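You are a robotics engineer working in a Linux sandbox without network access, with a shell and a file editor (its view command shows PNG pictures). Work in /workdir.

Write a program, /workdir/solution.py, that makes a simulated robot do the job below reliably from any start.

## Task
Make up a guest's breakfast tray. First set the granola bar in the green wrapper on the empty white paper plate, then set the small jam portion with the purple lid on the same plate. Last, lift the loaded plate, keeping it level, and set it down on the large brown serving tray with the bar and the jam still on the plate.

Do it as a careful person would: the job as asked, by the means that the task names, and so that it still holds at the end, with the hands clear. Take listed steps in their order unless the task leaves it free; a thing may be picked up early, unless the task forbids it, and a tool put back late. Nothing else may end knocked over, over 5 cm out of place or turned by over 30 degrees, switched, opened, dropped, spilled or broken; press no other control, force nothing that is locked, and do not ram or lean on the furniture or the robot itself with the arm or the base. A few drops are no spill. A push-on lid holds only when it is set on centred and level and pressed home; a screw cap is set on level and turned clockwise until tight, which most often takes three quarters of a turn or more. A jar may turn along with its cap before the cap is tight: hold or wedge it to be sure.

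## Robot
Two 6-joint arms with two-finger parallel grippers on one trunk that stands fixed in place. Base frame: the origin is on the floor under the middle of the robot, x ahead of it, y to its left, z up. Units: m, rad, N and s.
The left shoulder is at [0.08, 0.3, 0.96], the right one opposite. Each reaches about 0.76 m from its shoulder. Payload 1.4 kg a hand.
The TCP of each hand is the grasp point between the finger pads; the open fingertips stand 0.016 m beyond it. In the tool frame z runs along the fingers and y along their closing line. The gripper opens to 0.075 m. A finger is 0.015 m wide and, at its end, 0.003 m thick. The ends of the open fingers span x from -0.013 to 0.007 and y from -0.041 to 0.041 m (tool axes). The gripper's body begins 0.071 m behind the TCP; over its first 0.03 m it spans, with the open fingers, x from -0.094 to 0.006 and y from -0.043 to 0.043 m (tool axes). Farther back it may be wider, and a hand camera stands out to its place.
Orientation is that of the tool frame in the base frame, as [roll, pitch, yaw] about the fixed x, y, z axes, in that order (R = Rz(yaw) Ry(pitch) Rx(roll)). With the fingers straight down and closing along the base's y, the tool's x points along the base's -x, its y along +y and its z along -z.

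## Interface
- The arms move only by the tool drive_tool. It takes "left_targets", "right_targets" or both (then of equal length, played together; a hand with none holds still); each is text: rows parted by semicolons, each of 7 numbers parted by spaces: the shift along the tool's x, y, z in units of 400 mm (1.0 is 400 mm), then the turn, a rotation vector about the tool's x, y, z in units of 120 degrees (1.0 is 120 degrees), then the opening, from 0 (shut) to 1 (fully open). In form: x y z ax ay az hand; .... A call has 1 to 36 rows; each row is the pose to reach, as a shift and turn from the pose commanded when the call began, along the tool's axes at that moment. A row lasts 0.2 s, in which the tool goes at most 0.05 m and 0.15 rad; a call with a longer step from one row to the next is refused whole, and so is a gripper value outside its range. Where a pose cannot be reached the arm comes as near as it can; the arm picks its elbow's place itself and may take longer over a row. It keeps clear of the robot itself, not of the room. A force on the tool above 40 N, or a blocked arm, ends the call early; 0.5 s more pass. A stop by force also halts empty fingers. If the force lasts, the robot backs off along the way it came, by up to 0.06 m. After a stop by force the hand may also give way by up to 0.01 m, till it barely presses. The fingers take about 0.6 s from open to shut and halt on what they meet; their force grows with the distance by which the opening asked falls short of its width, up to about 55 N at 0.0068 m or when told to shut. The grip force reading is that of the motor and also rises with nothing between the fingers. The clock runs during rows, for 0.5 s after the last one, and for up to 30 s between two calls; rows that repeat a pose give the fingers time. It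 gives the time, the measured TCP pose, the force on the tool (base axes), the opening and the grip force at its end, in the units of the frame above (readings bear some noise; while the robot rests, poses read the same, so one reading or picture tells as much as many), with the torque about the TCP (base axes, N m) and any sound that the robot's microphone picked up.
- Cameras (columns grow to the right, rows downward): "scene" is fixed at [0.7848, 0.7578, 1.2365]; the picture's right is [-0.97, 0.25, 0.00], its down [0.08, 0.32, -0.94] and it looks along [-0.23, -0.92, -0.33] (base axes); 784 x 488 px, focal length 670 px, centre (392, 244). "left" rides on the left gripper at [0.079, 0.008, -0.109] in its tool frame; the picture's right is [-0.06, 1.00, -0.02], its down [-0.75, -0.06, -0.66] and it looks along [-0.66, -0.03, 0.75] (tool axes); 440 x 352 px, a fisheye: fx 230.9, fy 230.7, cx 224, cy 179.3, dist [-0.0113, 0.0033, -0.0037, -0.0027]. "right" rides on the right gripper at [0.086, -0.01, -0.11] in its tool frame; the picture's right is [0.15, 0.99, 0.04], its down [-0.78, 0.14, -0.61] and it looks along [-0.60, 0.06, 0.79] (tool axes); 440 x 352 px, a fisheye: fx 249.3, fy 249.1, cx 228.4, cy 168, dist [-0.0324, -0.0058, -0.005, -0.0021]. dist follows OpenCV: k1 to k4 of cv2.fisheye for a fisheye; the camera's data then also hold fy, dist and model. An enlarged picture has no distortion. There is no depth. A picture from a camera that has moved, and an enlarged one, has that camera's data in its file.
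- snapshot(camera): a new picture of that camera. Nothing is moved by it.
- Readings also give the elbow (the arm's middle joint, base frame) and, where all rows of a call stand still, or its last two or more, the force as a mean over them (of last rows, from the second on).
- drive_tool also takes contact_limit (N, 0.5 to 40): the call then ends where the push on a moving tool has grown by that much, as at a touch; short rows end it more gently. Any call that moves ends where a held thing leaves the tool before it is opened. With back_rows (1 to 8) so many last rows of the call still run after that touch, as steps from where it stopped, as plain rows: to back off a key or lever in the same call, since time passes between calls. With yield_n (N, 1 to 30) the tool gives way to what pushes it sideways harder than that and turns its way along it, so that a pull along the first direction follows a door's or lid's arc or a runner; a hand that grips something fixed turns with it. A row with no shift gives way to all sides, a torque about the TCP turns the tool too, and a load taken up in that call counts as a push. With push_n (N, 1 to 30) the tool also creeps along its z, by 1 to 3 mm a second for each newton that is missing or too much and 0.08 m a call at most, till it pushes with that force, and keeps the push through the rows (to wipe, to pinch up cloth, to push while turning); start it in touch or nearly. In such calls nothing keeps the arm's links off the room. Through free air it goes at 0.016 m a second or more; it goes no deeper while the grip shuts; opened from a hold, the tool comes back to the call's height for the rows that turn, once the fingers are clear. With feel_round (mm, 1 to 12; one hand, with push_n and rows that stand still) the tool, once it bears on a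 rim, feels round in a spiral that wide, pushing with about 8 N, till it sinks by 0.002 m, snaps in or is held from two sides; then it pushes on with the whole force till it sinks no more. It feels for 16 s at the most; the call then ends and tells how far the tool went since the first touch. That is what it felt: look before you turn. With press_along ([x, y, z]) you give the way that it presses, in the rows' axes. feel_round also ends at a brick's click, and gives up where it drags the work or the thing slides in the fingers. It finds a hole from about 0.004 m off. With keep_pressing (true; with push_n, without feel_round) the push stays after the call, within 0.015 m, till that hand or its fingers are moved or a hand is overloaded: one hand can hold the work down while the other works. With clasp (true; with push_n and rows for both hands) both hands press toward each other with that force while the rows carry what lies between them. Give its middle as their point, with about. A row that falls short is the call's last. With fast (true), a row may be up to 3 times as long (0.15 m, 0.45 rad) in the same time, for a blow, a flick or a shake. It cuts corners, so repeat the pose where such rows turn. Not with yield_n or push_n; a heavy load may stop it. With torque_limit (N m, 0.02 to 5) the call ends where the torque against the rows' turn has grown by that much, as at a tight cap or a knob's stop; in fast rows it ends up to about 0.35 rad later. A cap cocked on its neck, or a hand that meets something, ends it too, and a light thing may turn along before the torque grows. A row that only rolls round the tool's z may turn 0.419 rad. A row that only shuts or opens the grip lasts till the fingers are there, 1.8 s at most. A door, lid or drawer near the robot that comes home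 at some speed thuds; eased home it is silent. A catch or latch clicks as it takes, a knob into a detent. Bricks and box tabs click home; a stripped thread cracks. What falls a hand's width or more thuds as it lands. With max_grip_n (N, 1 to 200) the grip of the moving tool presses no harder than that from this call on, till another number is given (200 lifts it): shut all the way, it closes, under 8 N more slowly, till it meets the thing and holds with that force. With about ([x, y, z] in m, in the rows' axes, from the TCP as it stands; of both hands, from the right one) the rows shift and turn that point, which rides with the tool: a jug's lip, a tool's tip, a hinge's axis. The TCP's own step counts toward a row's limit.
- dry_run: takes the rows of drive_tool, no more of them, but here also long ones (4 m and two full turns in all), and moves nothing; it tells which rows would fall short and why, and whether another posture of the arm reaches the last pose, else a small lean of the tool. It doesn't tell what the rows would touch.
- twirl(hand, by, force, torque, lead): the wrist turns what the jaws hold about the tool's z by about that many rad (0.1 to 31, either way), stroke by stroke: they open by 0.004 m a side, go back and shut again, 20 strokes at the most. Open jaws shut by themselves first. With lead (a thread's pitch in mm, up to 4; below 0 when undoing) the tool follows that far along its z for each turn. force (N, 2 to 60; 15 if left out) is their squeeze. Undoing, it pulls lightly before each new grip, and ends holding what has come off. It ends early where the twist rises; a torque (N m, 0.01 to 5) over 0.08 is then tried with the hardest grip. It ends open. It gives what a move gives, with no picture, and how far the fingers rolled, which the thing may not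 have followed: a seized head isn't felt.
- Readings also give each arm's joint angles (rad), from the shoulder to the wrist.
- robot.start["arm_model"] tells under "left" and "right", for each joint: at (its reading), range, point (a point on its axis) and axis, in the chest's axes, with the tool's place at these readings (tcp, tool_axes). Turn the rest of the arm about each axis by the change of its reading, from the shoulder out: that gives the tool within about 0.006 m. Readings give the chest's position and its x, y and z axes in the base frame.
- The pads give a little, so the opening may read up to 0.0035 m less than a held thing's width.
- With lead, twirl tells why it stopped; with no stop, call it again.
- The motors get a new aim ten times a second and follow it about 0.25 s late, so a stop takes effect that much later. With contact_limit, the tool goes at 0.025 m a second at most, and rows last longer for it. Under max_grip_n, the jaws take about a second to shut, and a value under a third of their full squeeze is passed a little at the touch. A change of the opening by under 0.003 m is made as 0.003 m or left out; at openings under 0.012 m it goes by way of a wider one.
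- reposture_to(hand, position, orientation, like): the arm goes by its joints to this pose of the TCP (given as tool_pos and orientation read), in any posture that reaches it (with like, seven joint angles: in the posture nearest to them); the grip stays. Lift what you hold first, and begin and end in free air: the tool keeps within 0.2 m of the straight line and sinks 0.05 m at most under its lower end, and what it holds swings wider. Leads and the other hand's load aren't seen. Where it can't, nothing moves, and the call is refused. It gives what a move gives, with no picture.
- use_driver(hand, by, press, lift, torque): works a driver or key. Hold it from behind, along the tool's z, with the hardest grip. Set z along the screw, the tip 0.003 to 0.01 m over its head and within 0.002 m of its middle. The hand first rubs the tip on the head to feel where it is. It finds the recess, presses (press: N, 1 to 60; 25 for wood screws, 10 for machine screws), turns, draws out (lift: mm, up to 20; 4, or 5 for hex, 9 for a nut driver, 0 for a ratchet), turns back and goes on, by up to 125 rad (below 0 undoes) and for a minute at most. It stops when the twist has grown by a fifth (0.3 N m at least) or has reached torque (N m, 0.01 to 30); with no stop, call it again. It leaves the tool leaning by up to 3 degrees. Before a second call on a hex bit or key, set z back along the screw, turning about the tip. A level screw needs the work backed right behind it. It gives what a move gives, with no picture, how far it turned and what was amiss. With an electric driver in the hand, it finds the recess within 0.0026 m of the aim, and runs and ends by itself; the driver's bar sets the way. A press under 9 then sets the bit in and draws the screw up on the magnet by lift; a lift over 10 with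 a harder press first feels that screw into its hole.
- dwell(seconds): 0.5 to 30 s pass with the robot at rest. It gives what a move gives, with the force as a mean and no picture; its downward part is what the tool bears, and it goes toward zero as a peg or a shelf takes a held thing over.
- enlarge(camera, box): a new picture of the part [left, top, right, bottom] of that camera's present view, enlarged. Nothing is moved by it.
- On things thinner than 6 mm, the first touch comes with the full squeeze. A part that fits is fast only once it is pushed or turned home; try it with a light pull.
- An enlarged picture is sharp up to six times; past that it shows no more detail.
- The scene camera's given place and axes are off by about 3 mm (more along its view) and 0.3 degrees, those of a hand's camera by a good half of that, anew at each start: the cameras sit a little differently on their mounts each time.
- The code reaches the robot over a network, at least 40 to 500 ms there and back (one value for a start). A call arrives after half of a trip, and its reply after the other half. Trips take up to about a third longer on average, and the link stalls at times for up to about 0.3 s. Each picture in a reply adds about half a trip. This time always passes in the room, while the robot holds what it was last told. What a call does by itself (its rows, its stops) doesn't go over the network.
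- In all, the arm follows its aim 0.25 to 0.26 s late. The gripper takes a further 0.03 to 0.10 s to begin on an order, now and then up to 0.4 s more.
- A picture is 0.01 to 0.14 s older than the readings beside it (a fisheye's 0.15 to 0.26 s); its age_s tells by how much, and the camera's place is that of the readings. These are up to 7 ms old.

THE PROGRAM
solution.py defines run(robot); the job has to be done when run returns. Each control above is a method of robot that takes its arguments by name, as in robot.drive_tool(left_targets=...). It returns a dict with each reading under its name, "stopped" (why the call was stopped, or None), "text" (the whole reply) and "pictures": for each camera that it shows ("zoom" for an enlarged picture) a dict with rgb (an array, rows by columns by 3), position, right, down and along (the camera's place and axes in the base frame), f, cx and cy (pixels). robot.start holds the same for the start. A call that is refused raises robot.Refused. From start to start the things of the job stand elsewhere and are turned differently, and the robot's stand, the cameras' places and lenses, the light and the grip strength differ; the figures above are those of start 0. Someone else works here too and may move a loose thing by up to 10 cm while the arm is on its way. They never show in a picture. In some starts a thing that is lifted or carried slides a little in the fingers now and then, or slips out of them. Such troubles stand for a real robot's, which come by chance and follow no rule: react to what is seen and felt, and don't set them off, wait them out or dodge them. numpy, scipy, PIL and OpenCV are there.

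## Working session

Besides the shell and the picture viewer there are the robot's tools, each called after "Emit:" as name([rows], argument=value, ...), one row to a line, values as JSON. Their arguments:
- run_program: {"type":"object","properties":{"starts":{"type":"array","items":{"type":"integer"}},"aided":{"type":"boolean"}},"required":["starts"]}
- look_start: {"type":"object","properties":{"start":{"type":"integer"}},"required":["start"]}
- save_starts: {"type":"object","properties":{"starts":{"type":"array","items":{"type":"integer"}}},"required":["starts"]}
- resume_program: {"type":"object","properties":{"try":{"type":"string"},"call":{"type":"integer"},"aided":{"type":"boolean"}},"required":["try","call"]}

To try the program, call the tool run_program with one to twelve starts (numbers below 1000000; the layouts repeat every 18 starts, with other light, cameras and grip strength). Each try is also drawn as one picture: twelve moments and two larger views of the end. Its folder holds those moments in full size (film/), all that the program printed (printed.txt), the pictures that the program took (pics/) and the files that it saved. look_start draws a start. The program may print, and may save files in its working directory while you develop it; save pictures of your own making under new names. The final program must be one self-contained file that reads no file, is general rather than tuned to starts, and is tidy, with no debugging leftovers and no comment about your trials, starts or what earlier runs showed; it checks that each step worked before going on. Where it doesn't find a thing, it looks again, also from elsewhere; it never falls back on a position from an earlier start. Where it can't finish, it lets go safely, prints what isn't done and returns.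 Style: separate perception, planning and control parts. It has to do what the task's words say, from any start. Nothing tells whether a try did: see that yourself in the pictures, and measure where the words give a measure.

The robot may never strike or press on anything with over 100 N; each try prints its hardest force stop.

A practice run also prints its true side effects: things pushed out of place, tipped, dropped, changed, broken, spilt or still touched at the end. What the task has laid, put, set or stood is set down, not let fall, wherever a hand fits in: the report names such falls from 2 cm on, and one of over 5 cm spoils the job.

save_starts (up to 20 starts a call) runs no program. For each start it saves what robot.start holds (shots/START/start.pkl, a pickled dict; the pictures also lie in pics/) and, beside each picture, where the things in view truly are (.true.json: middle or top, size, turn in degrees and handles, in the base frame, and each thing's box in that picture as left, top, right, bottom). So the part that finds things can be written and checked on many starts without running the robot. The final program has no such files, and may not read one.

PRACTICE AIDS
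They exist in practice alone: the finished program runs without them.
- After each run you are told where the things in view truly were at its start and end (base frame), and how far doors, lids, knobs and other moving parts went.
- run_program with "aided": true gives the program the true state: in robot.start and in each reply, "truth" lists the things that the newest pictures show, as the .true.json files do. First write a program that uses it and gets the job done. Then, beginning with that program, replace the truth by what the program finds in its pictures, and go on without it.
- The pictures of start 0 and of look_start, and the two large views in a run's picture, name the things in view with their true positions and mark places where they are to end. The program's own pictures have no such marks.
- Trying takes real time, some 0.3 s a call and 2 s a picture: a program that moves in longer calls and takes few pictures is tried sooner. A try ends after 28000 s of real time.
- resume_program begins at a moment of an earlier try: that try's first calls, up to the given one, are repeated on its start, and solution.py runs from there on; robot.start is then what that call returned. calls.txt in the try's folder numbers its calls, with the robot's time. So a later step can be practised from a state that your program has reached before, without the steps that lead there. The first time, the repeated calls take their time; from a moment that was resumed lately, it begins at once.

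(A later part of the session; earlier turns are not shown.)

```bash
cd /workdir/dev && cat src/d_planning.py src/y_debug.py
```

```text
# ======================================================================================
# Planning
# ======================================================================================

PAD = np.array([0.0005, 0.0, 0.009])    # where the fingertips meet a low thing, in tool axes
CARRY_HEIGHT = 0.033                    # just over the rims and the food, so that nothing can fall far
HEADROOM = 0.048                        # how high over a grip the hand has to reach for that
CAMERA_RADIUS = 0.013
LEAST_SLACK = 0.005                     # an elbow that gets straighter than this may snap through
FINGER_SKIN = np.array([[x, y, 0.016 - back]
                        for back in (0, 0.007, 0.015, 0.025, 0.037, 0.05, 0.063)
                        for x in np.linspace(0.007, -0.004 - 0.7 * back, 3)
                        for y in (0, 0.003 + 0.4 * back)])
FINGER_ROOT = np.array([[x, y, z] for x, y in ((0.007, 0.028), (-0.02, 0.028), (-0.05, 0.028), (-0.094, 0.012))
                        for z in (-0.05, -0.065)])
RIM_PITCH = 28 * DEG                    # the slope of the plate's wall, along which the fingers pinch it
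LOADED_DROOP = 2 * DEG                  # how far the wrist gives under the plate
RIM_BITE = 0.02
RIM_OPENING = 0.026
RELEASE = 0.011                         # how far the fingers open to let go of food
BARRED = 1000                           # the cost from which a pose is ruled out


def hand_axes(yaw, lean, side_tilt=0.0):
    """Fingers down and closing across `yaw`, then leaned so that they point along it. Takes stacks."""
    yaw, lean, side_tilt = (np.asarray(a, float)[..., None] for a in (yaw, lean, side_tilt))
    return turn(yaw * UP) @ turn(side_tilt * AHEAD) @ turn(-lean * LEFT) @ FINGERS_DOWN


def grid(*ranges):
    return [a.ravel() for a in np.meshgrid(*ranges, indexing="ij")]


def both_fingers(corners, R, opening):
    """Points of both fingers from the TCP, for stacks of tool axes and openings."""
    one = corners + np.asarray(opening)[..., None, None] / 2 * LEFT
    return np.concatenate([one, one * [1, -1, 1]], axis=-2) @ np.swapaxes(R, -1, -2)


def shortfall(value, wanted):
    """0 where a value has the wanted size, growing to 1 where it is zero."""
    return np.maximum(1 - value / wanted, 0) ** 2


@dataclass
class Grasp:
    """A hand pose with the opening to come in with. A hold that is not firm only serves to shift a thing."""
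    pose: Pose
    opening: float
    held: Pose              # the thing in tool axes, once it is held: x along the fingers, z up
    size: np.ndarray        # its size along those axes
    firm: bool

    @property
    def corners(self):
        return self.size * list(product((-0.5, 0.5), (-0.5, 0.5), (0, 1)))


class Planner:
    """Chooses hand poses for one arm by rating many candidates."""

    def __init__(self, world, kinematics, eye, camera_in_tool):
        self.world, self.kinematics, self.eye, self.camera = world, kinematics, eye, camera_in_tool

    def slack(self, p, R):
        read = self.eye.as_read(Pose(p, R))
        return self.kinematics.slack(read.p, read.R)

    def outward(self, place):
        return bearing(place - self.kinematics.base)

    def lookout(self, yaw, distance=0.42):
        """A high pose from which the hand's camera overlooks the counter in this direction."""
        base = np.array([*self.kinematics.base[:2], self.world.counter + 0.18])
        return Pose(base + distance * heading(yaw), hand_axes(yaw, 32 * DEG))

    def carried(self, pose, grasp):
        """The pose over this one that holds food at carrying height."""
        lowest = (pose @ grasp.held)(grasp.corners)[:, 2].min()
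        return pose.shifted((self.world.counter + CARRY_HEIGHT - lowest) * UP)

    def short_of(self, goal, grasp):
        """From where to look before setting food down. A leaning hand comes more upright, which raises its camera."""
        lean = np.arctan2(span(goal.R[:, 2]), -goal.R[2, 2])
        upright = goal.dipped(np.clip(lean - 30 * DEG, 0, 0.014 / grasp.size[0]), goal.p)
        return self.carried(upright, grasp).shifted(-0.045 * np.cross(goal.R[:, 1], UP))

    def gap(self, points, things):
        """The least distance from each set of points to these things."""
        gaps = [np.ones(points.shape[:-2])]
        for thing in things:
            if thing.state is not None:
                inset = self.world.inset(thing, points)
                top = thing.place[2] + thing.size[2]
                if thing.polarity:
                    top = np.where(inset > 0, self.world.ground(points, [thing]), top)
                apart = np.stack([-inset, points[..., 2] - top], axis=-1)
                gaps.append((span(np.maximum(apart, 0)) + np.minimum(apart.max(axis=-1), 0)).min(axis=-1))
        return np.min(gaps, axis=0)

    def camera_gap(self, p, R, things):
        lens = (p + R @ self.camera)[:, None]
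        return np.minimum(self.gap(lens, things), lens[:, 0, 2] - self.world.counter) - CAMERA_RADIUS

    def lean_for_plate(self):
        """The least lean at which the hand reaches the middle of the plate."""
        leans = np.arange(0, 48, 2) * DEG
        R = hand_axes(self.outward(self.world.plate.place), leans)
        reached = self.slack(self.world.plate.place + 0.012 * UP - R @ PAD, R) > 0.008
        return leans[reached][0] if reached.any() else leans[-1]

    def approach(self, food, present=None):
        """How to lay hands on a piece of food, or None. Prefers the present grasp."""
        far = span(food.place - self.kinematics.base) > 0.63
        grasp = self.pick(food, present and present.pose.R)
        if grasp is None or far and (not grasp.firm or present is not None and present.opening == 0):
            return self.hook(food) or grasp
        return grasp

    def pick(self, food, present=None):
        """The best way to take a piece of food by two opposite sides, or None. Prefers the present tool axes."""
        world = self.world
        size = food.size * food.state[SCALE]
        quarter, skew, lean, side_tilt, part = grid(
            range(0, 4, 1 if size[0] < FULL_OPENING - 0.015 else 2), np.arange(-45, 46, 5) * DEG,
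            np.arange(-18, 52, 3) * DEG, np.array([-5, 0, 5]) * DEG, np.linspace(-0.3, 0.3, 7))
        length, width = size[quarter % 2], size[1 - quarter % 2]
        way, offset = food.state[YAW] + quarter * np.pi / 2, part * length
        R = hand_axes(way + skew, lean, side_tilt)
        p = food.place + offset[:, None] * heading(way) - R @ PAD + 0.008 * UP
        slack = np.minimum(self.slack(p, R), self.slack(p + HEADROOM * UP, R) + 0.012)
        upright = np.maximum(self.lean_for_plate() - lean, 0)
        firm = (upright < 13 * DEG) & (np.abs(part) < 0.21) & (np.abs(skew) < 21 * DEG)
        cost = ((skew / (12 * DEG)) ** 2 + (side_tilt / (4 * DEG)) ** 2 + 6 * shortfall(slack, 0.015)
                + ((lean - 30 * DEG) / (30 * DEG)) ** 2 + (part / 0.2) ** 2 + 1.5 * (quarter % 2)
                + np.where(firm, (offset / 0.012) ** 2 + (upright / (6 * DEG)) ** 2, 12))
        if present is not None:
            cost += np.minimum(angle_between(present, R) / (15 * DEG), 2)
        best = [k for k in np.argsort(cost) if slack[k] > LEAST_SLACK][:1500]
        if not best:
            return None
        k, play = grid(best, [0.014, 0.026, 0.04])
        p, R, opening = p[k], R[k], np.minimum(width[k] + play, FULL_OPENING)
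        fingers = both_fingers(FINGER_SKIN, R, opening)
        p[:, 2] = food.place[2] - fingers[..., 2].min(axis=1)
        fingers += p[:, None]
        others = [t for t in (world.bar, world.jam, world.plate, world.tray) if t is not food and t.state is not None]
        beside = [t for t in others if not (t.polarity and world.inset(t, food.place) > 0)]
        own, near, lens = self.gap(fingers, [food]), self.gap(fingers, beside), self.camera_gap(p, R, others)
        total = (cost[k] + 6 * shortfall(own, 0.012) + 6 * shortfall(near, 0.01) + 6 * shortfall(lens, 0.014)
                 + 10 * play + BARRED * ((own < 0.003) | (lens < 0.003)))
        choice = total.argmin()
        trace("pick", food.name, "cost", total[choice], "skew/lean/side", np.array([skew, lean, side_tilt])[:, k[choice]] / DEG, "off", offset[k[choice]], "need", self.lean_for_plate() / DEG, "slack", slack[k[choice]], "gaps", np.array([own, near, lens])[:, choice].round(3), "open", opening[choice], firm[k[choice]])  #DBG
        if total[choice] >= BARRED:
            return None
        pose, k = Pose(p[choice], R[choice]), k[choice]
        yaw = way[k] + skew[k]
        squared = Pose(food.place + offset[k] * (heading(way[k]) - heading(yaw)), turn(yaw * UP))
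        return Grasp(pose, opening[choice], pose.inverse() @ squared, np.array([length[k], width[k], size[2]]), firm[k])

    def hook(self, food):
        """For food too far off to grasp: the shut fingers on their side, over its far edge or on its top. Or None."""
        size, yaw = food.size * food.state[SCALE], self.outward(food.place)
        lean, beyond = grid(np.arange(41, 66, 2) * DEG, np.arange(-0.05, 0.07, 0.003))
        R = hand_axes(yaw, lean) @ turn(-np.pi / 2 * UP)
        spot = food.place + size[2] * UP + beyond[:, None] * heading(yaw)
        p = spot + 0.003 * UP - R @ FINGERTIP.mean(axis=0)
        slack, inset = self.slack(p, R), self.world.inset(food, spot)
        far_edge = beyond[inset > 0].max()
        cost = (((beyond - far_edge - 0.012) / 0.008) ** 2 + lean / (5 * DEG) + 4 * shortfall(slack, 0.012)
                + BARRED * ((slack < LEAST_SLACK) | ((beyond < 0) & (inset < 0.006))))
        choice = cost.argmin()
        trace("hook", cost[choice], lean[choice] / DEG, beyond[choice] - far_edge, slack[choice])  #DBG
        if cost[choice] >= BARRED:
            return None
        pose = Pose(p[choice], R[choice])
        return Grasp(pose, 0.0, pose.inverse() @ Pose(food.place, turn(yaw * UP)), size, False)

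    def set_aside(self, food, grasp):
        """The hand pose that leaves badly held food on the counter close by, lying handier for the next grasp.

        It comes no nearer to the counter's front edge than it or the plate's middle is already.
        """
        world = self.world
        steps = np.arange(-0.09, 0.091, 0.01)
        dx, dy, part = grid(steps, steps, np.linspace(0, 1, 5))
        shift = np.c_[dx, dy, 0 * dx]
        start = grasp.pose @ grasp.held
        spot = start.p + shift
        swing = wrap(self.outward(food.place) - bearing(start.R[:, 0]))
        R = turn(part[:, None] * swing * UP) @ grasp.pose.R
        p = spot - R @ grasp.held.p
        way = start.p + 0.005 * UP + np.linspace(0.5, 1, 3)[:, None] * shift[:, None]
        room = self.gap(way, {*world.food, world.plate, world.tray} - {food}) - grasp.size[0] / 2
        cost = (((span(spot - self.kinematics.base) - 0.56) / 0.04) ** 2 + (span(shift) / 0.05) ** 2
                + ((1 - part) * swing / (15 * DEG)) ** 2
                + 20 * shortfall(room, 0.025) + 20 * shortfall(self.slack(p, R), 0.01)
                + BARRED * (spot[:, 0] < min(start.p[0], world.plate.place[0]) - 0.001))
        choice = cost.argmin()
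        trace("aside", cost[choice], shift[choice], part[choice] * swing / DEG)  #DBG
        return Pose(p[choice], R[choice])

    def drag(self, food, grasp):
        """The way along which to slide hooked food: into the plate's well, if it lies on its wall."""
        if self.world.lies_on(food, self.world.plate):
            return 0.5 * (self.world.plate.place - food.place) * [1, 1, 0]
        return self.set_aside(food, grasp).p - grasp.pose.p

    def set_down(self, food, grasp, present=None):
        """The hand pose that sets a held piece of food in the plate's well, beside the other piece, or None.

        The first piece goes off the middle to leave room.
        """
        world, plate = self.world, self.world.plate
        other = world.jam if food is world.bar else world.bar
        held, (length, width, _) = grasp.held, grasp.size
        steps = np.arange(-0.048, 0.049, 0.006)
        dx, dy, swing, tip = grid(steps, steps, np.arange(-48, 49, 8) * DEG, np.arange(-3, 16, 3) * DEG)
        yaw = self.outward(plate.place) + swing
        R = hand_axes(yaw, np.arctan2(-held.R[0, 2], -held.R[2, 2]) + tip)
        spot = plate.place + np.c_[dx, dy, np.full(len(dx), PLATE_FLOOR)]
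        p = spot - R @ held.p
        slack = self.slack(p, R)
        keep = (slack > LEAST_SLACK) & (np.hypot(dx, dy) < 0.05)
        if not keep.any():
            return None
        dx, dy, swing, tip, yaw, R, p, slack = (a[keep] for a in (dx, dy, swing, tip, yaw, R, p, slack))
        edge = np.array(list(product(np.linspace(-0.5, 0.5, 5) * length, np.linspace(-0.5, 0.5, 3) * width, [0.005])))
        edge = p[:, None] + held(edge) @ np.swapaxes(R, 1, 2)
        fingers = p[:, None] + both_fingers(FINGER_SKIN, R, width + RELEASE)
        tips = p[:, None] + both_fingers(FINGERTIP, R, width + RELEASE)
        extent = np.maximum(span(edge - plate.place).max(axis=1), span(tips - plate.place).max(axis=1) + 0.012)
        overhang = np.maximum(extent - PLATE_WELL + 0.004, 0)
        near = self.gap(np.concatenate([edge, fingers], axis=1), [other])
        lens = self.camera_gap(p, R, [other, plate, world.tray])
        cost = ((overhang / 0.006) ** 2 + (tip / (5 * DEG)) ** 2 + (swing / (40 * DEG)) ** 2
                + (dx ** 2 + dy ** 2) / 0.04 ** 2 + 5 * shortfall(slack, 0.015) + 20 * shortfall(near, 0.01)
                + 6 * shortfall(lens, 0.014) + BARRED * (lens < 0.002))
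        if other.state is None or world.inset(plate, other.place) < 0:
            cost += 10 * shortfall(np.abs(dy * np.cos(yaw) - dx * np.sin(yaw)), 0.032)
        if present is not None:
            cost += np.minimum(span(p - present.p) / 0.02, 1) + angle_between(present.R, R) / (20 * DEG)
        choice = cost.argmin()
        trace("place", food.name, "cost", cost[choice], "d", np.array([dx, dy])[:, choice], "swing/tip", np.array([swing, tip])[:, choice] / DEG, "slack/over/near/lens", np.array([slack, overhang, near, lens])[:, choice].round(3))  #DBG
        return Pose(p[choice], R[choice]) if cost[choice] < BARRED else None

    def rim_grip(self, present=None):
        """The pose in which the open fingers straddle the plate's rim, and the way in; or None."""
        world, plate = self.world, self.world.plate
        swing, roll = grid(np.arange(-60, 61, 5) * DEG, [-np.pi / 2, np.pi / 2])
        yaw = self.outward(plate.place) + swing
        tilt = turn([*plate.state[TILT_X:], 0])
        inward = heading(yaw) @ tilt.T
        R = tilt @ hand_axes(yaw, np.pi / 2 - RIM_PITCH) @ turn(roll[:, None] * UP)
        p = plate.place + PLATE_HEIGHT * tilt[:, 2] - PLATE_RADIUS * inward - R @ [-0.002, 0, 0.016 - RIM_BITE]
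        fingers = both_fingers(np.concatenate([FINGER_SKIN, FINGER_ROOT]), R, RIM_OPENING)
        lowest = ((p[:, None] + both_fingers(FINGERTIP, R, RIM_OPENING) - plate.place) @ tilt[:, 2]).min(axis=1)
        p += (0.003 - lowest)[:, None] * tilt[:, 2]
        slack = np.minimum(self.slack(p + HEADROOM * UP, R), self.slack(p - 0.05 * inward, R))
        way_in = np.concatenate([(p - back * inward)[:, None] + fingers for back in (0, 0.02, 0.04)], axis=1)
        near = self.gap(way_in, [world.tray])
        food = self.gap(p[:, None] + fingers - 0.01 * UP, [world.bar, world.jam])
        cost = ((swing / (40 * DEG)) ** 2 + (yaw / (40 * DEG)) ** 2 + 5 * shortfall(slack, 0.02)
                + 8 * shortfall(near, 0.012) + 8 * shortfall(food, 0.008) + BARRED * (slack < LEAST_SLACK))
        if present is not None:
            cost += angle_between(present, R) / (15 * DEG)
        choice = cost.argmin()
        trace("rim", cost[choice], "yaw/roll", np.array([yaw, roll])[:, choice] / DEG, np.array([slack, near, food])[:, choice])  #DBG
        return (Pose(p[choice], R[choice]), inward[choice]) if cost[choice] < BARRED else None

    def landing(self, held, present=None):
        """The hand pose that sets the held plate level on the tray with the fingers clear of its rim, or None.

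        `held` is the plate's pose in tool axes.
        """
        tray = self.world.tray
        steps = np.arange(-0.08, 0.081, 0.008)
        dx, dy, swing = grid(steps, steps, np.arange(-60, 61, 5) * DEG)
        yaw = self.outward(tray.place) + swing
        R = turn(yaw[:, None] * UP) @ turn(-LOADED_DROOP * LEFT) @ turn(-bearing(held.R[2]) * UP) @ held.R.T
        spot = tray.place + np.c_[dx, dy, np.full(len(dx), TRAY_FLOOR)]
        p = spot - R @ held.p
        slack = np.minimum(self.slack(p + HEADROOM * UP, R), self.slack(p - 0.04 * R[:, :, 2], R))
        room = self.world.inset(tray, spot) - PLATE_RADIUS
        fingers = p[:, None] + both_fingers(np.concatenate([FINGER_SKIN, FINGER_ROOT]), R, RIM_OPENING)
        low = fingers[..., 2] < tray.place[2] + tray.size[2] + 0.002
        inside = np.where(low, self.world.inset(tray, fingers) - TRAY_WALL / 2, 1).min(axis=1)
        cost = ((dx ** 2 + dy ** 2) / 0.025 ** 2 + (swing / (40 * DEG)) ** 2 + 5 * shortfall(slack, 0.02)
                + 30 * shortfall(room, 0.035) + np.minimum(2 * shortfall(inside, 0.01), 2)
                + BARRED * ((slack < LEAST_SLACK) | (room < 0.005)))
        if present is not None:
            cost += np.minimum(span(p - present.p) / 0.02, 1) + angle_between(present.R, R) / (40 * DEG)
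        choice = cost.argmin()
        trace("landing", cost[choice], np.array([dx, dy, slack, room, inside])[:, choice], swing[choice] / DEG)  #DBG
        return Pose(p[choice], R[choice]) if cost[choice] < BARRED else None


import pickle, copy
DEBUG = {"n": 0, "save": True, "ims": [], "lines": []}


def trace(*a):
    line = " ".join(f"{x:.4g}" if isinstance(x, (float, np.floating)) else
                    np.array2string(x, precision=4, suppress_small=True, max_line_width=300) if isinstance(x, np.ndarray) else str(x) for x in a)
    DEBUG["lines"].append(line)
    if DEBUG["save"]:
        with open("notes.txt", "a") as f:
            print(line, file=f)


def record(world, reader, wanted, ignored, loose):
    im = reader.view.data["rgb"][..., ::-1].copy()
    edge = cv2.morphologyEx(reader.view.hidden, cv2.MORPH_GRADIENT, np.ones((2, 2), np.uint8)) > 0
    im[edge] = (255, 160, 0)
    for s in reader.found:
        px = reader.outline(s, reader.eye.error)
        if s.thing.polarity:
            for u in silhouette(px):
                cv2.circle(im, tuple(int(round(x)) for x in np.clip(u, -999, 2999)), 1, (0, 0, 255), -1)
        else:
            cv2.polylines(im, [cv2.convexHull(np.rint(px).astype(np.int32))], True, (0, 255, 255), 1)
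    DEBUG["n"] += 1
    cv2.putText(im, f"{DEBUG['n']} {reader.eye.name}", (4, im.shape[0] - 6), 0, .6, (0, 255, 0), 2)
    trace("LOOK", DEBUG["n"], reader.eye.name, "err", reader.eye.error * [1 / DEG, 1 / DEG, 1e3], "+-", np.sqrt(np.diag(reader.eye.doubt)) * [1 / DEG, 1 / DEG, 1e3],
          *[x for s in reader.found for x in ("|", s.thing.name, (s.state * [1, 1, 1, 1 / DEG, 1, 1 / DEG, 1 / DEG]).round(3))])
    DEBUG["ims"].append(im)
    if DEBUG["save"]:
        cv2.imwrite(f"look{DEBUG['n']:02d}.jpg", im)
        pickle.dump(dict(pic=reader.view.data, hidden=reader.view.hidden, pivot=reader.pivot, before=DEBUG["before"],
                         after={s.thing.name: s.state for s in reader.found}, error=reader.eye.error,
                         wanted=[t.name for t in wanted], ignored=[t.name for t in ignored], held=loose), open(f"look{DEBUG['n']:02d}.pkl", "wb"))


def tell(robot, tag):
    for t in robot.snapshot(camera="scene").get("truth") or []:
        if t["name"] in ("granola bar", "paper plate", "jam portion"):
            trace("TRUTH", tag, t["name"], t["centre"], "yaw", t["yaw"], "tilt", t["tilt"], t["foot_top_z"])


def watch(robot, tag):
    if robot.start.get("truth"):
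        r = robot.snapshot(camera="scene")
        trace("WATCH", tag, *[f"| {t['name'].split()[1][:4]} {t['centre']} y{t['yaw']:.0f} t{t['tilt']}" for t in r.get("truth") or []
                              if t["name"] in ("granola bar", "paper plate", "jam portion", "serving tray")])


def closeup(robot, P, name, half=0.16):
    if not robot.start.get("truth"):
        return
    DEBUG["c"] = DEBUG.get("c", 0) + 1
    name = f"{DEBUG['c']:02d}{name}"
    v = View(robot.start["pictures"]["scene"])
    u = v.project(P)
    h = v.focal[0] * half / np.linalg.norm(P - v.camera.p) * np.array([1, .62])
    u = np.clip(u, h, v.size - h)
    r = robot.enlarge(camera="scene", box=[int(x) for x in (*(u - h), *(u + h))])
    cv2.imwrite(f"close_{name}.jpg", r["pictures"]["zoom"]["rgb"][..., ::-1])
    trace("TRUTH", name, *[f"| {t['name'].split()[1][:4]} {t['centre']} y{t['yaw']:.0f} t{t['tilt']}" for t in r.get("truth") or []
                           if t["name"] in ("granola bar", "paper plate", "jam portion", "serving tray")])



def _read(self, view, eye, *a, _plain=World.read, **k):
    DEBUG["before"] = copy.deepcopy(dict(counter=self.counter, eye=(eye.name, eye.error, eye.doubt),
                                         things={t.name: (t.state, t.scale_doubt) for t in (self.plate, self.tray, *self.food)}))
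    return _plain(self, view, eye, *a, **k)


World.read = _read
```

```bash
cd /workdir/dev && cat src/a_geometry.py src/b_perception.py
```

```text
"""Set the granola bar and the jam on the paper plate, then the plate on the serving tray.

The arms' readings are off by several degrees, so every approach is guided by the hand's own
camera: the outlines of the things in a picture tell where the hand truly is against them.
"""
from contextlib import suppress
from dataclasses import dataclass, replace
from itertools import product

import cv2
import numpy as np
from scipy.optimize import least_squares
from scipy.spatial.transform import Rotation

# ======================================================================================
# Geometry
# ======================================================================================

AHEAD, LEFT, UP = np.eye(3)
FINGERS_DOWN = np.diag([-1.0, 1.0, -1.0])
DEG = np.pi / 180


def turn(vector):
    """Rotation matrix of a rotation vector (or a stack of them)."""
    return Rotation.from_rotvec(vector).as_matrix()


def rotvec(matrix):
    return Rotation.from_matrix(matrix).as_rotvec()


def angle_between(axes, others):
    return np.linalg.norm(rotvec(axes.T @ others), axis=-1)


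def unit(v):
    return v / (np.linalg.norm(v, axis=-1, keepdims=True) + 1e-12)


def heading(angle):
    return np.stack([np.cos(angle), np.sin(angle), np.zeros(np.shape(angle))], axis=-1)


def bearing(v):
    return np.arctan2(v[1], v[0])


def span(v):
    """Level length of a vector."""
    return np.hypot(v[..., 0], v[..., 1])


def wrap(angle, period=2 * np.pi):
    return (angle + period / 2) % period - period / 2


@dataclass
class Pose:
    """A rigid frame: its origin and its axes as columns."""
    p: np.ndarray
    R: np.ndarray

    def __call__(self, points):
        return np.asarray(points) @ self.R.T + self.p

    def __matmul__(self, other):
        return Pose(self(other.p), self.R @ other.R)

    def inverse(self):
        return Pose(-self.R.T @ self.p, self.R.T)

    def shifted(self, by):
        return Pose(self.p + by, self.R)

    def dipped(self, angle, pivot):
        """The pose turned about a point so that its z axis points lower by this angle."""
        dip = turn(angle * unit(np.cross(UP, self.R[:, 2])))
        return Pose(pivot + dip @ (self.p - pivot), dip @ self.R)

    def distance(self, other):
        """How far apart two poses are; a turn counts by the arc of a short lever."""
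        return max(np.linalg.norm(other.p - self.p), 0.33 * angle_between(self.R, other.R))

    def toward(self, other, part):
        return Pose(self.p + part * (other.p - self.p),
                    self.R @ turn(part * rotvec(self.R.T @ other.R)))


class Kinematics:
    """Closed-form model of one arm: a swivel, three parallel hinges and a two-joint wrist."""
    JOINTS = [0, 1, 3, 4, 5, 6]

    def __init__(self, start, side):
        model, chest = start["arm_model"][side], np.array(start["chest position"])
        self.rest = np.array(model["at"])[self.JOINTS]
        self.limits = np.array(model["range"])[self.JOINTS]
        self.points = np.array(model["point"])[self.JOINTS] + chest
        self.axes = unit(np.array(model["axis"])[self.JOINTS])
        self.tool = Pose(np.array(model["tcp"]) + chest, turn(rotvec(np.array(model["tool_axes"]).T)))
        self.base = self.points[0]
        points, axes = self.points, self.axes
        wrist = points[4] + axes[4] * ((points[5] - points[4]) @ axes[4])
        self.wrist = self.tool.inverse()(wrist)
        self.links = np.linalg.norm(np.diff([*points[1:4], wrist], axis=0), axis=1)
        along = self.tool.R[:, 2]
        self.signs = np.sign([axes[0, 2], 1, 1, 1, axes[4] @ np.cross(along, axes[1]), axes[5] @ along])
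        self.zero = np.zeros(6)
        self.zero = self.rest - self.solve(self.tool.p, self.tool.R)[0]

    def solve(self, p, R):
        """Joint angles for tool poses (stacks allowed), and the reach that is left to spare."""
        upper, fore, hand = self.links
        wrist = p + R @ self.wrist - self.base
        swivel = np.arctan2(wrist[..., 1], wrist[..., 0])
        local = turn(-swivel[..., None] * UP) @ R
        slope = np.arctan2(local[..., 0, 2], local[..., 2, 2]) % (2 * np.pi)
        out = span(wrist) - hand * np.sin(slope) - span(self.points[1] - self.base)
        high = wrist[..., 2] - hand * np.cos(slope) - (self.points[1] - self.base)[2]
        reach = np.hypot(out, high)
        elbow = np.arccos(np.clip((reach ** 2 - upper ** 2 - fore ** 2) / (2 * upper * fore), -1, 1))
        shoulder = np.arctan2(out, high) - np.arctan2(fore * np.sin(elbow), upper + fore * np.cos(elbow))
        pin = np.sin(slope)[..., None] * local[..., 2, :] - np.cos(slope)[..., None] * local[..., 0, :]
        angles = np.stack([swivel, shoulder, elbow, slope - shoulder - elbow,
                           np.arcsin(np.clip(local[..., 1, 2], -1, 1)),
                           np.arctan2(pin[..., 1], -pin[..., 0])], axis=-1)
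        return self.zero + self.signs * angles, upper + fore - reach

    def slack(self, p, R):
        """About how many metres the poses lie inside what the arm can do (below 0: outside)."""
        angles, spare = self.solve(p, R)
        room = np.minimum(angles - self.limits[:, 0], self.limits[:, 1] - angles).min(axis=-1)
        return np.minimum(spare, 0.15 * room)


# The gripper, in tool axes. A finger's corners are given with y counted from its inner face.
FULL_OPENING = 0.075
FINGERTIP = np.array([[x, y, 0.016] for x in (-0.004, 0.007) for y in (0, 0.003)])
FINGER = np.array([*FINGERTIP, [0.007, 0, -0.06], [0.007, 0.028, -0.06], [0.007, 0.028, -0.047],
                   [-0.05, 0.028, -0.05], [-0.06, 0, -0.06]])
PALM = np.array(list(product((-0.094, 0.008), (-0.055, 0.055), (-0.05, -0.13))))


def finger_points(corners, width):
    """These corners on both fingers at the given opening, one array a finger."""
    return [(corners + LEFT * width / 2) * [1, side, 1] for side in (1, -1)]


# ======================================================================================
# Perception
# ======================================================================================

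PLATE_RADIUS, PLATE_WELL, PLATE_HEIGHT, PLATE_FLOOR = 0.1075, 0.074, 0.017, 0.006
TRAY_SIZE, TRAY_WALL, TRAY_FLOOR = np.array([0.4, 0.3, 0.018]), 0.014, 0.008
BAR_SIZE = np.array([0.109, 0.034, 0.0155])
JAM_SIZE = np.array([0.0505, 0.037, 0.014])
RING = 60
FAINT, BOLD = 0.003, 0.025      # edges on white and others: change of brightness, as a share per pixel
CLEAR = 0.7                     # the share of an edge in view that shows when it is found beyond doubt
UNSEEN = 0.2                    # what a hidden stretch of an edge counts for
REVERSED = 0.7                  # and one whose shading is the other way round, as on white against white


def plate_shape():
    """The plate's rim."""
    return np.array([PLATE_RADIUS * heading(k * 2 * np.pi / RING) + PLATE_HEIGHT * UP for k in range(RING)])


def tray_shape(corner=0.025):
    """The tray's rim, then its foot."""
    ring = []
    for k, signs in enumerate([(1, 1, 2), (-1, 1, 2), (-1, -1, 2), (1, -1, 2)]):
        centre = (TRAY_SIZE / 2 - [corner, corner, 0]) * signs
        ring += [centre + corner * heading(a * DEG) for a in np.linspace(90 * k, 90 * k + 90, 7)]
    ring = np.array(ring + ring[:1])
    way = np.r_[0, np.cumsum(span(np.diff(ring, axis=0)))]
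    even = np.linspace(0, way[-1], RING, endpoint=False)
    rim = np.stack([np.interp(even, way, ring[:, k]) for k in range(3)], axis=1)
    return np.concatenate([rim, rim * [*(1 - 2 * TRAY_WALL / TRAY_SIZE[:2]), 0]])


def bar_shape(rounding=0.007):
    ball = unit(np.array([d for d in product((0, 0.45, 1), repeat=3) if max(d) == 1]))
    corner = BAR_SIZE / 2 - rounding + rounding * ball
    return np.concatenate([corner * signs for signs in product((-1, 1), repeat=3)]) + UP * BAR_SIZE / 2


def jam_shape():
    return np.array([JAM_SIZE * [x, y, 1] for x in (-0.5, 0.5) for y in (-0.5, 0.5)])


X, Y, Z, YAW, SCALE, TILT_X, TILT_Y = range(7)


def placed(shape, state):
    """A shape's points in the base frame, for one state or a stack of them."""
    state = np.asarray(state)
    tilt = np.stack([state[..., TILT_X], state[..., TILT_Y], 0 * state[..., X]], axis=-1)
    axes = turn(tilt) @ turn(state[..., YAW, None] * UP)
    return state[..., None, :3] + state[..., SCALE, None, None] * (shape @ np.swapaxes(axes, -1, -2))


class View:
    """One picture with its camera."""
    BINS = 24

    def __init__(self, picture):
        self.data = picture
        self.rgb = picture["rgb"].astype(np.float32)
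        self.size = np.array(self.rgb.shape[1::-1])
        self.camera = Pose(np.array(picture["position"]),
                           np.array([picture[k] for k in ("right", "down", "along")]).T)
        self.focal = np.array([picture["f"], picture.get("fy", picture["f"])])
        self.centre = np.array([picture["cx"], picture["cy"]])
        self.fisheye = picture.get("model") == "fisheye"
        self.hidden = np.ones(self.rgb.shape[:2], np.uint8)
        self.hidden[3:-3, 3:-3] = 0
        if self.fisheye:
            unlit = (cv2.blur(self.rgb.max(axis=2), (5, 5)) < 9).astype(np.uint8)
            self.hidden |= cv2.dilate(unlit, np.ones((13, 13), np.uint8))
        self.burnt = cv2.erode(cv2.blur(self.rgb.min(axis=2), (3, 3)), np.ones((5, 5), np.uint8)) > 249
        self.brightness = np.log(cv2.GaussianBlur(self.rgb.mean(axis=2), (0, 0), 1.0) + 20)
        self.edge_maps = {}

    def project(self, points):
        d = (points - self.camera.p) @ self.camera.R
        off = span(d) + 1e-9
        angle = np.arctan2(off, d[..., 2])
        if self.fisheye:
            radius = angle * np.polyval([*self.data["dist"][::-1], 1], np.minimum(angle, 1.2) ** 2)
        else:
            radius = np.tan(np.minimum(angle, 1.4))
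        return self.centre + self.focal * d[..., :2] * (radius / off)[..., None]

    def rays(self, pixels):
        """Unit directions (base frame) through these pixels."""
        flat = (np.asarray(pixels, float) - self.centre) / self.focal
        radius = span(flat) + 1e-9
        if self.fisheye:
            table = np.linspace(0, 1.2, 100)
            angle = np.interp(radius, table * np.polyval([*self.data["dist"][::-1], 1], table ** 2), table)
        else:
            angle = np.arctan(radius)
        sideways = flat * (np.sin(angle) / radius)[..., None]
        return np.concatenate([sideways, np.cos(angle)[..., None]], axis=-1) @ self.camera.R.T

    def index(self, pixels):
        whole = np.clip(np.rint(pixels), 0, self.size - 1).astype(int)
        return whole[..., 1], whole[..., 0]

    def shows(self, pixels):
        return self.hidden[self.index(pixels)] == 0

    def shows_edges(self, pixels):
        return self.shows(pixels) & ~self.burnt[self.index(pixels)]

    def hide(self, points, margin=5):
        """Mark the picture of a convex body as covering what lies behind it."""
        hull = cv2.convexHull(np.rint(self.project(points)).astype(np.int32))
        cv2.fillConvexPoly(self.hidden, hull, 1)
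        cv2.polylines(self.hidden, [hull], True, 1, 2 * margin)

    def sharp_falls(self, way, faintest):
        """How clearly the picture darkens in a sharp step along a direction, and against it.

        Soft shadows do not count, and faint steps only where the picture is about white.
        """
        normal, tangent = heading(way)[:2], heading(way + np.pi / 2)[:2]
        offsets = np.stack(np.meshgrid(*[np.arange(-7, 8)] * 2), axis=-1)
        streak = np.exp(-(offsets @ normal / 0.7) ** 2 - (offsets @ tangent / 4) ** 2)
        fall = np.stack(np.gradient(cv2.filter2D(-self.brightness, -1, streak / streak.sum()))[::-1], axis=-1)
        across = fall @ normal
        step = np.rint(4 * normal[::-1]).astype(int)
        beside = (np.roll(across, step, (0, 1)) + np.roll(across, -step, (0, 1))) / 2
        sharp = np.clip(np.abs(across) - np.sign(across) * beside, 0, np.abs(across))
        darkness = np.quantile(self.brightness, 0.95) - self.brightness
        needed = np.clip(FAINT * np.exp(3 * darkness), faintest, BOLD)
        clear = sharp ** 2 / (sharp ** 2 + needed ** 2) * (unit(fall) @ normal) ** 16
        return clear * (across > 0), clear * (across < 0)

    def edges(self, spread, faintest):
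        """For each direction, how clearly the picture darkens that way within `spread` pixels."""
        if (spread, faintest) not in self.edge_maps:
            if spread == 0:
                halves = [self.sharp_falls(k * 2 * np.pi / self.BINS, faintest) for k in range(self.BINS // 2)]
                maps = np.concatenate(list(zip(*halves)))
            else:
                disc = cv2.getStructuringElement(cv2.MORPH_ELLIPSE, (2 * spread + 1,) * 2)
                maps = [cv2.GaussianBlur(cv2.dilate(cv2.GaussianBlur(m, (0, 0), 1.2), disc), (0, 0), spread / 2)
                        for m in self.edges(0, faintest)]
            self.edge_maps[spread, faintest] = np.array(maps, np.float32)
        return self.edge_maps[spread, faintest]


def outward(ring):
    """Outward normals of closed rings of pixels."""
    along = unit(np.roll(ring, -1, axis=-2) - np.roll(ring, 1, axis=-2))
    normals = along[..., ::-1] * [1, -1]
    facing = (normals * (ring - ring.mean(axis=-2, keepdims=True))).sum(axis=(-1, -2), keepdims=True)
    return normals * np.sign(facing)


def silhouette(pixels):
    """The outer edge of one ring of pixels, or of two rings that lie one over the other."""
    upper, lower = pixels[..., :RING, :], pixels[..., RING:, :]
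    if not lower.size:
        return upper
    return np.where(((lower - upper) * outward(upper)).sum(axis=-1, keepdims=True) > 0, lower, upper)


def ring_score(view, ring, polarity, spread):
    """The share of a ring that runs along edges: darker outside (polarity 1) or inside (-1)."""
    normals = polarity * outward(ring)
    bins = np.rint(np.arctan2(normals[..., 1], normals[..., 0]) * view.BINS / (2 * np.pi)).astype(int)
    edges = view.edges(spread, FAINT if polarity > 0 else BOLD)
    due, reversed_ = (edges[((bins + k) % view.BINS, *view.index(ring))] for k in (0, view.BINS // 2))
    along_edge = np.maximum(due, REVERSED * (polarity > 0) * reversed_)
    return np.where(view.shows_edges(ring), along_edge, UNSEEN).mean(axis=-1)


def best_guess(score, unknowns, tries):
    """The z, taken as about standard normal, with the best score(z, spread): coarse to fine, by sampling."""
    random = np.random.default_rng(0)
    guesses = random.normal(size=(tries, unknowns)) * random.uniform(0.4, 1.3, (tries, 1))
    for spread, keep in ((8, 100), (8, 60), (4, 40), (4, 30), (2, 25), (2, 20), (1, 15), (1, 15), (0, 15), (0, 15)):
        best = guesses[np.argsort(0.002 * (guesses ** 2).sum(axis=1) - score(guesses, spread))[:keep]]
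        a, b, c = best[random.integers(keep, size=(3, 700))]
        jitter = (spread + 1) * 10 ** random.uniform(-3, -1.5, (700, 1)) * random.normal(size=a.shape)
        guesses = np.concatenate([best, a + np.maximum(random.uniform(-0.3, 0.8, (700, 1)), 0) * (b - c) + jitter])
    return guesses[0]


class EdgeMatch:
    """Points of a brightness edge that lie near a ring of pixels."""
    NOISE = 1.5

    def __init__(self, view, ring, polarity, reach):
        self.normals = outward(ring)
        steps = np.arange(-reach - 1, reach + 1.01, 0.25)
        tangents = self.normals[:, ::-1] * [-1, 1]
        grid = ring[:, None] + steps[:, None] * self.normals[:, None]
        profile = np.mean([cv2.remap(view.brightness, (grid + k * tangents[:, None]).astype(np.float32), None,
                                     cv2.INTER_CUBIC) for k in range(-3, 4)], axis=0)
        fall = polarity * (profile[:, :-8] - profile[:, 8:]) / 2
        fall = np.maximum(fall, -REVERSED ** 2 * (polarity > 0) * fall)
        peak = fall.argmax(axis=1)
        self.pixels = ring + steps[4:-4][peak, None] * self.normals
        self.used = ((peak > 0) & (peak < fall.shape[1] - 1) & (fall.max(axis=1) > FAINT)
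                     & view.shows(self.pixels) & view.shows(ring))

    def errors(self, pixels):
        return ((silhouette(pixels) - self.pixels) * self.normals).sum(axis=1)[self.used]


class PatchMatch:
    """The convex outline of a patch of colour, as its extent in each of many directions."""
    NOISE = 3.0
    WAYS = np.array([heading(a * DEG)[:2] for a in range(0, 360, 10)])

    def __init__(self, view, outline):
        self.outline = outline
        extent = outline @ self.WAYS.T
        self.extent = extent.max(axis=0)
        covered = cv2.dilate(view.hidden, np.ones((5, 5), np.uint8))[view.index(outline)] > 0
        self.used = ~((extent > self.extent - 0.5) & covered[:, None]).any(axis=0)
        self.middle = (outline.min(axis=0) + outline.max(axis=0)) / 2

    def errors(self, pixels):
        """Where the patch runs into something that hides it, the thing may reach farther."""
        beyond = (pixels @ self.WAYS.T).max(axis=0) - self.extent
        return np.where(self.used, beyond, np.minimum(beyond, 0))

    def mean_error(self, pixels):
        return np.abs(self.errors(pixels)).sum() / self.used.sum()


def colour_patches(view, colour, white):
    """Outlines of the green or purple patches in a picture, given the counter's colour in it."""
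    rgb = cv2.GaussianBlur(view.rgb, (0, 0), 0.7) / white
    red, green, blue = np.moveaxis(rgb, 2, 0)
    if colour == "green":
        tint = green - np.maximum(red, blue)
        sure = tint > 0.03 + 0.16 * green
    else:
        tint = (0.4 * red + 0.6 * blue) - green
        balanced = (red - green > 0.3 * (blue - green)) & (blue - green > 0.55 * (red - green))
        sure = (tint > 0.03 + 0.09 * green) & balanced
    sure = cv2.morphologyEx((sure & (view.hidden == 0)).astype(np.uint8), cv2.MORPH_CLOSE, np.ones((5, 5), np.uint8))
    count, labels, boxes, _ = cv2.connectedComponentsWithStats(sure)
    patches = []
    for label in 1 + np.argsort(-boxes[1:, 4])[:8]:
        left, top, wide, tall, area = boxes[label]
        if area < 20:
            break
        window = np.s_[max(top - 4, 0):top + tall + 4, max(left - 4, 0):left + wide + 4]
        core = (labels[window] == label).astype(np.uint8)
        cue = tint[window] / (rgb[window].mean(axis=2) + 0.6)
        level = 0.4 * np.median(cue[core > 0])
        cue = cue * cv2.dilate(core, np.ones((5, 5), np.uint8))
        fine = cv2.resize(cue.astype(np.float32), None, fx=4, fy=4, interpolation=cv2.INTER_LINEAR) > level
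        hull = cv2.convexHull(cv2.findNonZero(fine.astype(np.uint8)))[:, 0]
        patches.append(PatchMatch(view, (hull - 1.5) / 4 + [window[1].start, window[0].start]))
    return [patch for patch in patches if patch.used.mean() > 0.4]
```

```bash
cd /workdir/dev && cat pl.py; cat x10.py; cat ev.sh; cat rel.py; for r in 070_start128 071_start216 072_start130 063_start128 064_start129; do echo "=== $r"; python3 pl.py ../runs/$r | cut -c1-220 | head -24; done
```

```text
import re,sys,numpy as np
for d in sys.argv[1:]:
    out=[];last=None;g=''
    for l in open(d+'/notes.txt'):
        m=re.match(r'r t ([\d.]+) .* w ([\d.]+) ([\d.]+)',l)
        if m: g=f"w{float(m[2])*1e3:.1f}f{float(m[3]):.0f}"
        if l.startswith('held shown'): a=l.split();out.append(f"LOOK({float(a[4]):.2f}/{float(a[2]):.2f})")
        m=re.match(r'(?:TRUTH \d\d(in|shut|up|over|landed|out)|WATCH part ([\d.]+)) ',l)
        if m:
            o={a:(np.array(eval(b)),float(c),float(t)) for a,b,c,t in re.findall(r'\| (\w+) (\[.*?\]) y(-?\d+) t(\d+)',l)}
            if 'plat' not in o: continue
            if m[1]=='in': z0=o['plat'][0][2]
            hop=''
            if all(k in o for k in('bar','port')):
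                y=np.radians(o['plat'][1]);R=np.array([[np.cos(y),np.sin(y)],[-np.sin(y),np.cos(y)]])
                now=np.array([R@(o[k][0]-o['plat'][0])[:2] for k in('bar','port')])
                if last is not None and np.linalg.norm(now-last,axis=1).max()>.004: hop=' HOP%d'%(np.linalg.norm(now-last,axis=1).max()*1e3)
                last=now
            out.append(f"{m[1] or m[2][:3]}:t{o['plat'][2]:.0f} h{(o['plat'][0][2]-z0)*1e3:.0f} {g}{hop}")
    print(d.split('/')[-1],' | '.join(out[1:]),'\n')


_run=run
def run(robot):
    robot.start={**robot.start,**robot.dwell(seconds=.5)}
    robot.start['pictures']={}
    for c in ('left','right','scene'):
        r=robot.snapshot(camera=c);robot.start['pictures'][c]=r['pictures'][c]
    robot.start['truth']=r.get('truth')
    robot.start.setdefault('arm_model',{'left': {'at': [0.00244, 0.46164, 0.0, 1.62647, 1.03969, 1.56434, -0.00559], 'range': [[-2.58309, 3.01942], [-1.53589, 2.05949], [0.0, 0.0], [0.03491, 3.05433], [-1.53589, 1.53589], [0.03491, 3.10669], [-2.05949, 2.05949]], 'point': [[0.06, 0.3, -0.0409], [0.08, 0.2999, 0.0], [0.08, 0.2999, 0.0], [0.1976, 0.2996, 0.2364], [0.4402, 0.2991, 0.1673], [0.4807, 0.299, 0.0939], [0.4417, 0.2989, 0.058]], 'axis': [[0.0, 0.0, -1.0], [0.0024, 1.0, 0.0], [0.0, 0.0, 0.0], [0.0024, 1.0, 0.0], [0.0024, 1.0, 0.0], [0.9999, -0.0024, 0.0138], [-0.0138, 0.0064, 0.9999]], 'slides': [False, False, False, False, False, False, False], 'tcp': [0.3995, 0.2984, -0.0735], 'tool_axes': [[-0.9999, 0.0079, -0.0138], [0.008, 0.9999, -0.0063], [0.0138, -0.0064, -0.9999]]}, 'right': {'at': [0.00419, 0.46653, 0.0, 1.63049, 1.0451, 1.57586, -0.00349], 'range': [[-2.58309, 3.01942], [-1.53589, 2.05949], [0.0, 0.0], [0.03491, 3.05433], [-1.53589, 1.53589], [0.03491, 3.10669], [-2.05949, 2.05949]],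 'point': [[0.06, -0.3, -0.0409], [0.08, -0.2999, 0.0], [0.08, -0.2999, 0.0], [0.1988, -0.2994, 0.2358], [0.4407, -0.2984, 0.1646], [0.4802, -0.2982, 0.0906], [0.4407, -0.2986, 0.0553]], 'axis': [[0.0, 0.0, 1.0], [-0.0042, 1.0, 0.0], [0.0, 0.0, 0.0], [-0.0042, 1.0, 0.0], [-0.0042, 1.0, 0.0], [-1.0, -0.0042, 0.0007], [-0.0007, -0.005, -1.0]], 'slides': [False, False, False, False, False, False, False], 'tcp': [0.3966, -0.2996, -0.0757], 'tool_axes': [[-1.0, -0.0078, 0.0007], [-0.0078, 1.0, -0.005], [-0.0007, -0.005, -1.0]]}})
    _run(robot)
#!/bin/bash
# compact events
for d in "$@"; do echo -n "${d##*/}: "; grep -E "^(==|aside|REPO)|stopped" $d/notes.txt | sed -E 's/granola | portion|paper //g; s/^== //; s/ left//; s/^aside.*/ASIDE/; s/^[lr] t ([0-9.]+).*stopped/STOP@\1/' | cut -c1-60 | tr '\n' ';'; echo; done
import re,sys,numpy as np
for d in sys.argv[1:]:
    T={}
    for l in open(d+'/notes.txt'):
        m=re.match(r'TRUTH \d\d(in|shut|up|over|landed|out) ',l)
        if m:
            o={a:(np.array(eval(b)),float(c),float(t)) for a,b,c,t in re.findall(r'\| (\w+) (\[.*?\]) y(-?\d+) t(\d+)',l)}
            if all(k in o for k in('bar','plat','port')):
                y=np.radians(o['plat'][1]);R=np.array([[np.cos(y),np.sin(y)],[-np.sin(y),np.cos(y)]])
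                T[m[1]]=np.array([R@(o[k][0]-o['plat'][0])[:2] for k in('bar','port')]),o['plat'][2]
    k=list(T)
    print(d[5:],*[f"{b}:{(np.linalg.norm(T[b][0]-T[a][0],axis=1)*1e3).round().astype(int)}t{T[b][1]:.0f}" for a,b in zip(k,k[1:])],'| r',(np.linalg.norm(T[k[-1]][0],axis=1)*1e3).round() if k else '')
=== 070_start128
=== 071_start216
=== 072_start130
=== 063_start128
063_start128 shut:t3 h4 w2.6f9 | 0.0:t7 h29 w2.2f6 HOP46 | LOOK(0.30/0.63) | 0.0:t7 h32 w2.6f8 | 0.1:t7 h33 w2.6f8 | 0.2:t7 h42 w2.6f7 | 0.4:t7 h39 w2.6f7 | 0.5:t7 h40 w2.6f7 | 0.7:t7 h39 w2.6f7 | 0.8:t7 h40 w2.6f7 | 1.0

=== 064_start129
064_start129 shut:t1 h1 w2.9f8 | 0.0:t1 h28 w2.9f8 | 0.1:t1 h35 w2.9f8 | 0.2:t1 h36 w2.9f8 | 0.4:t2 h39 w2.9f9 | 0.5:t1 h35 w2.9f8 | 0.7:t2 h40 w2.9f8 | 0.8:t3 h48 w2.9f8 | 1.0:t4 h45 w2.3f6 | LOOK(0.45/0.58) | over:t4 h
Traceback (most recent call last):
  File "/workdir/dev/pl.py", line 4, in <module>
    for l in open(d+'/notes.txt'):
             ~~~~^^^^^^^^^^^^^^^^
FileNotFoundError: [Errno 2] No such file or directory: '../runs/070_start128/notes.txt'
Traceback (most recent call last):
  File "/workdir/dev/pl.py", line 4, in <module>
    for l in open(d+'/notes.txt'):
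             ~~~~^^^^^^^^^^^^^^^^
FileNotFoundError: [Errno 2] No such file or directory: '../runs/071_start216/notes.txt'
Traceback (most recent call last):
  File "/workdir/dev/pl.py", line 4, in <module>
    for l in open(d+'/notes.txt'):
             ~~~~^^^^^^^^^^^^^^^^
FileNotFoundError: [Errno 2] No such file or directory: '../runs/072_start130/notes.txt'
```

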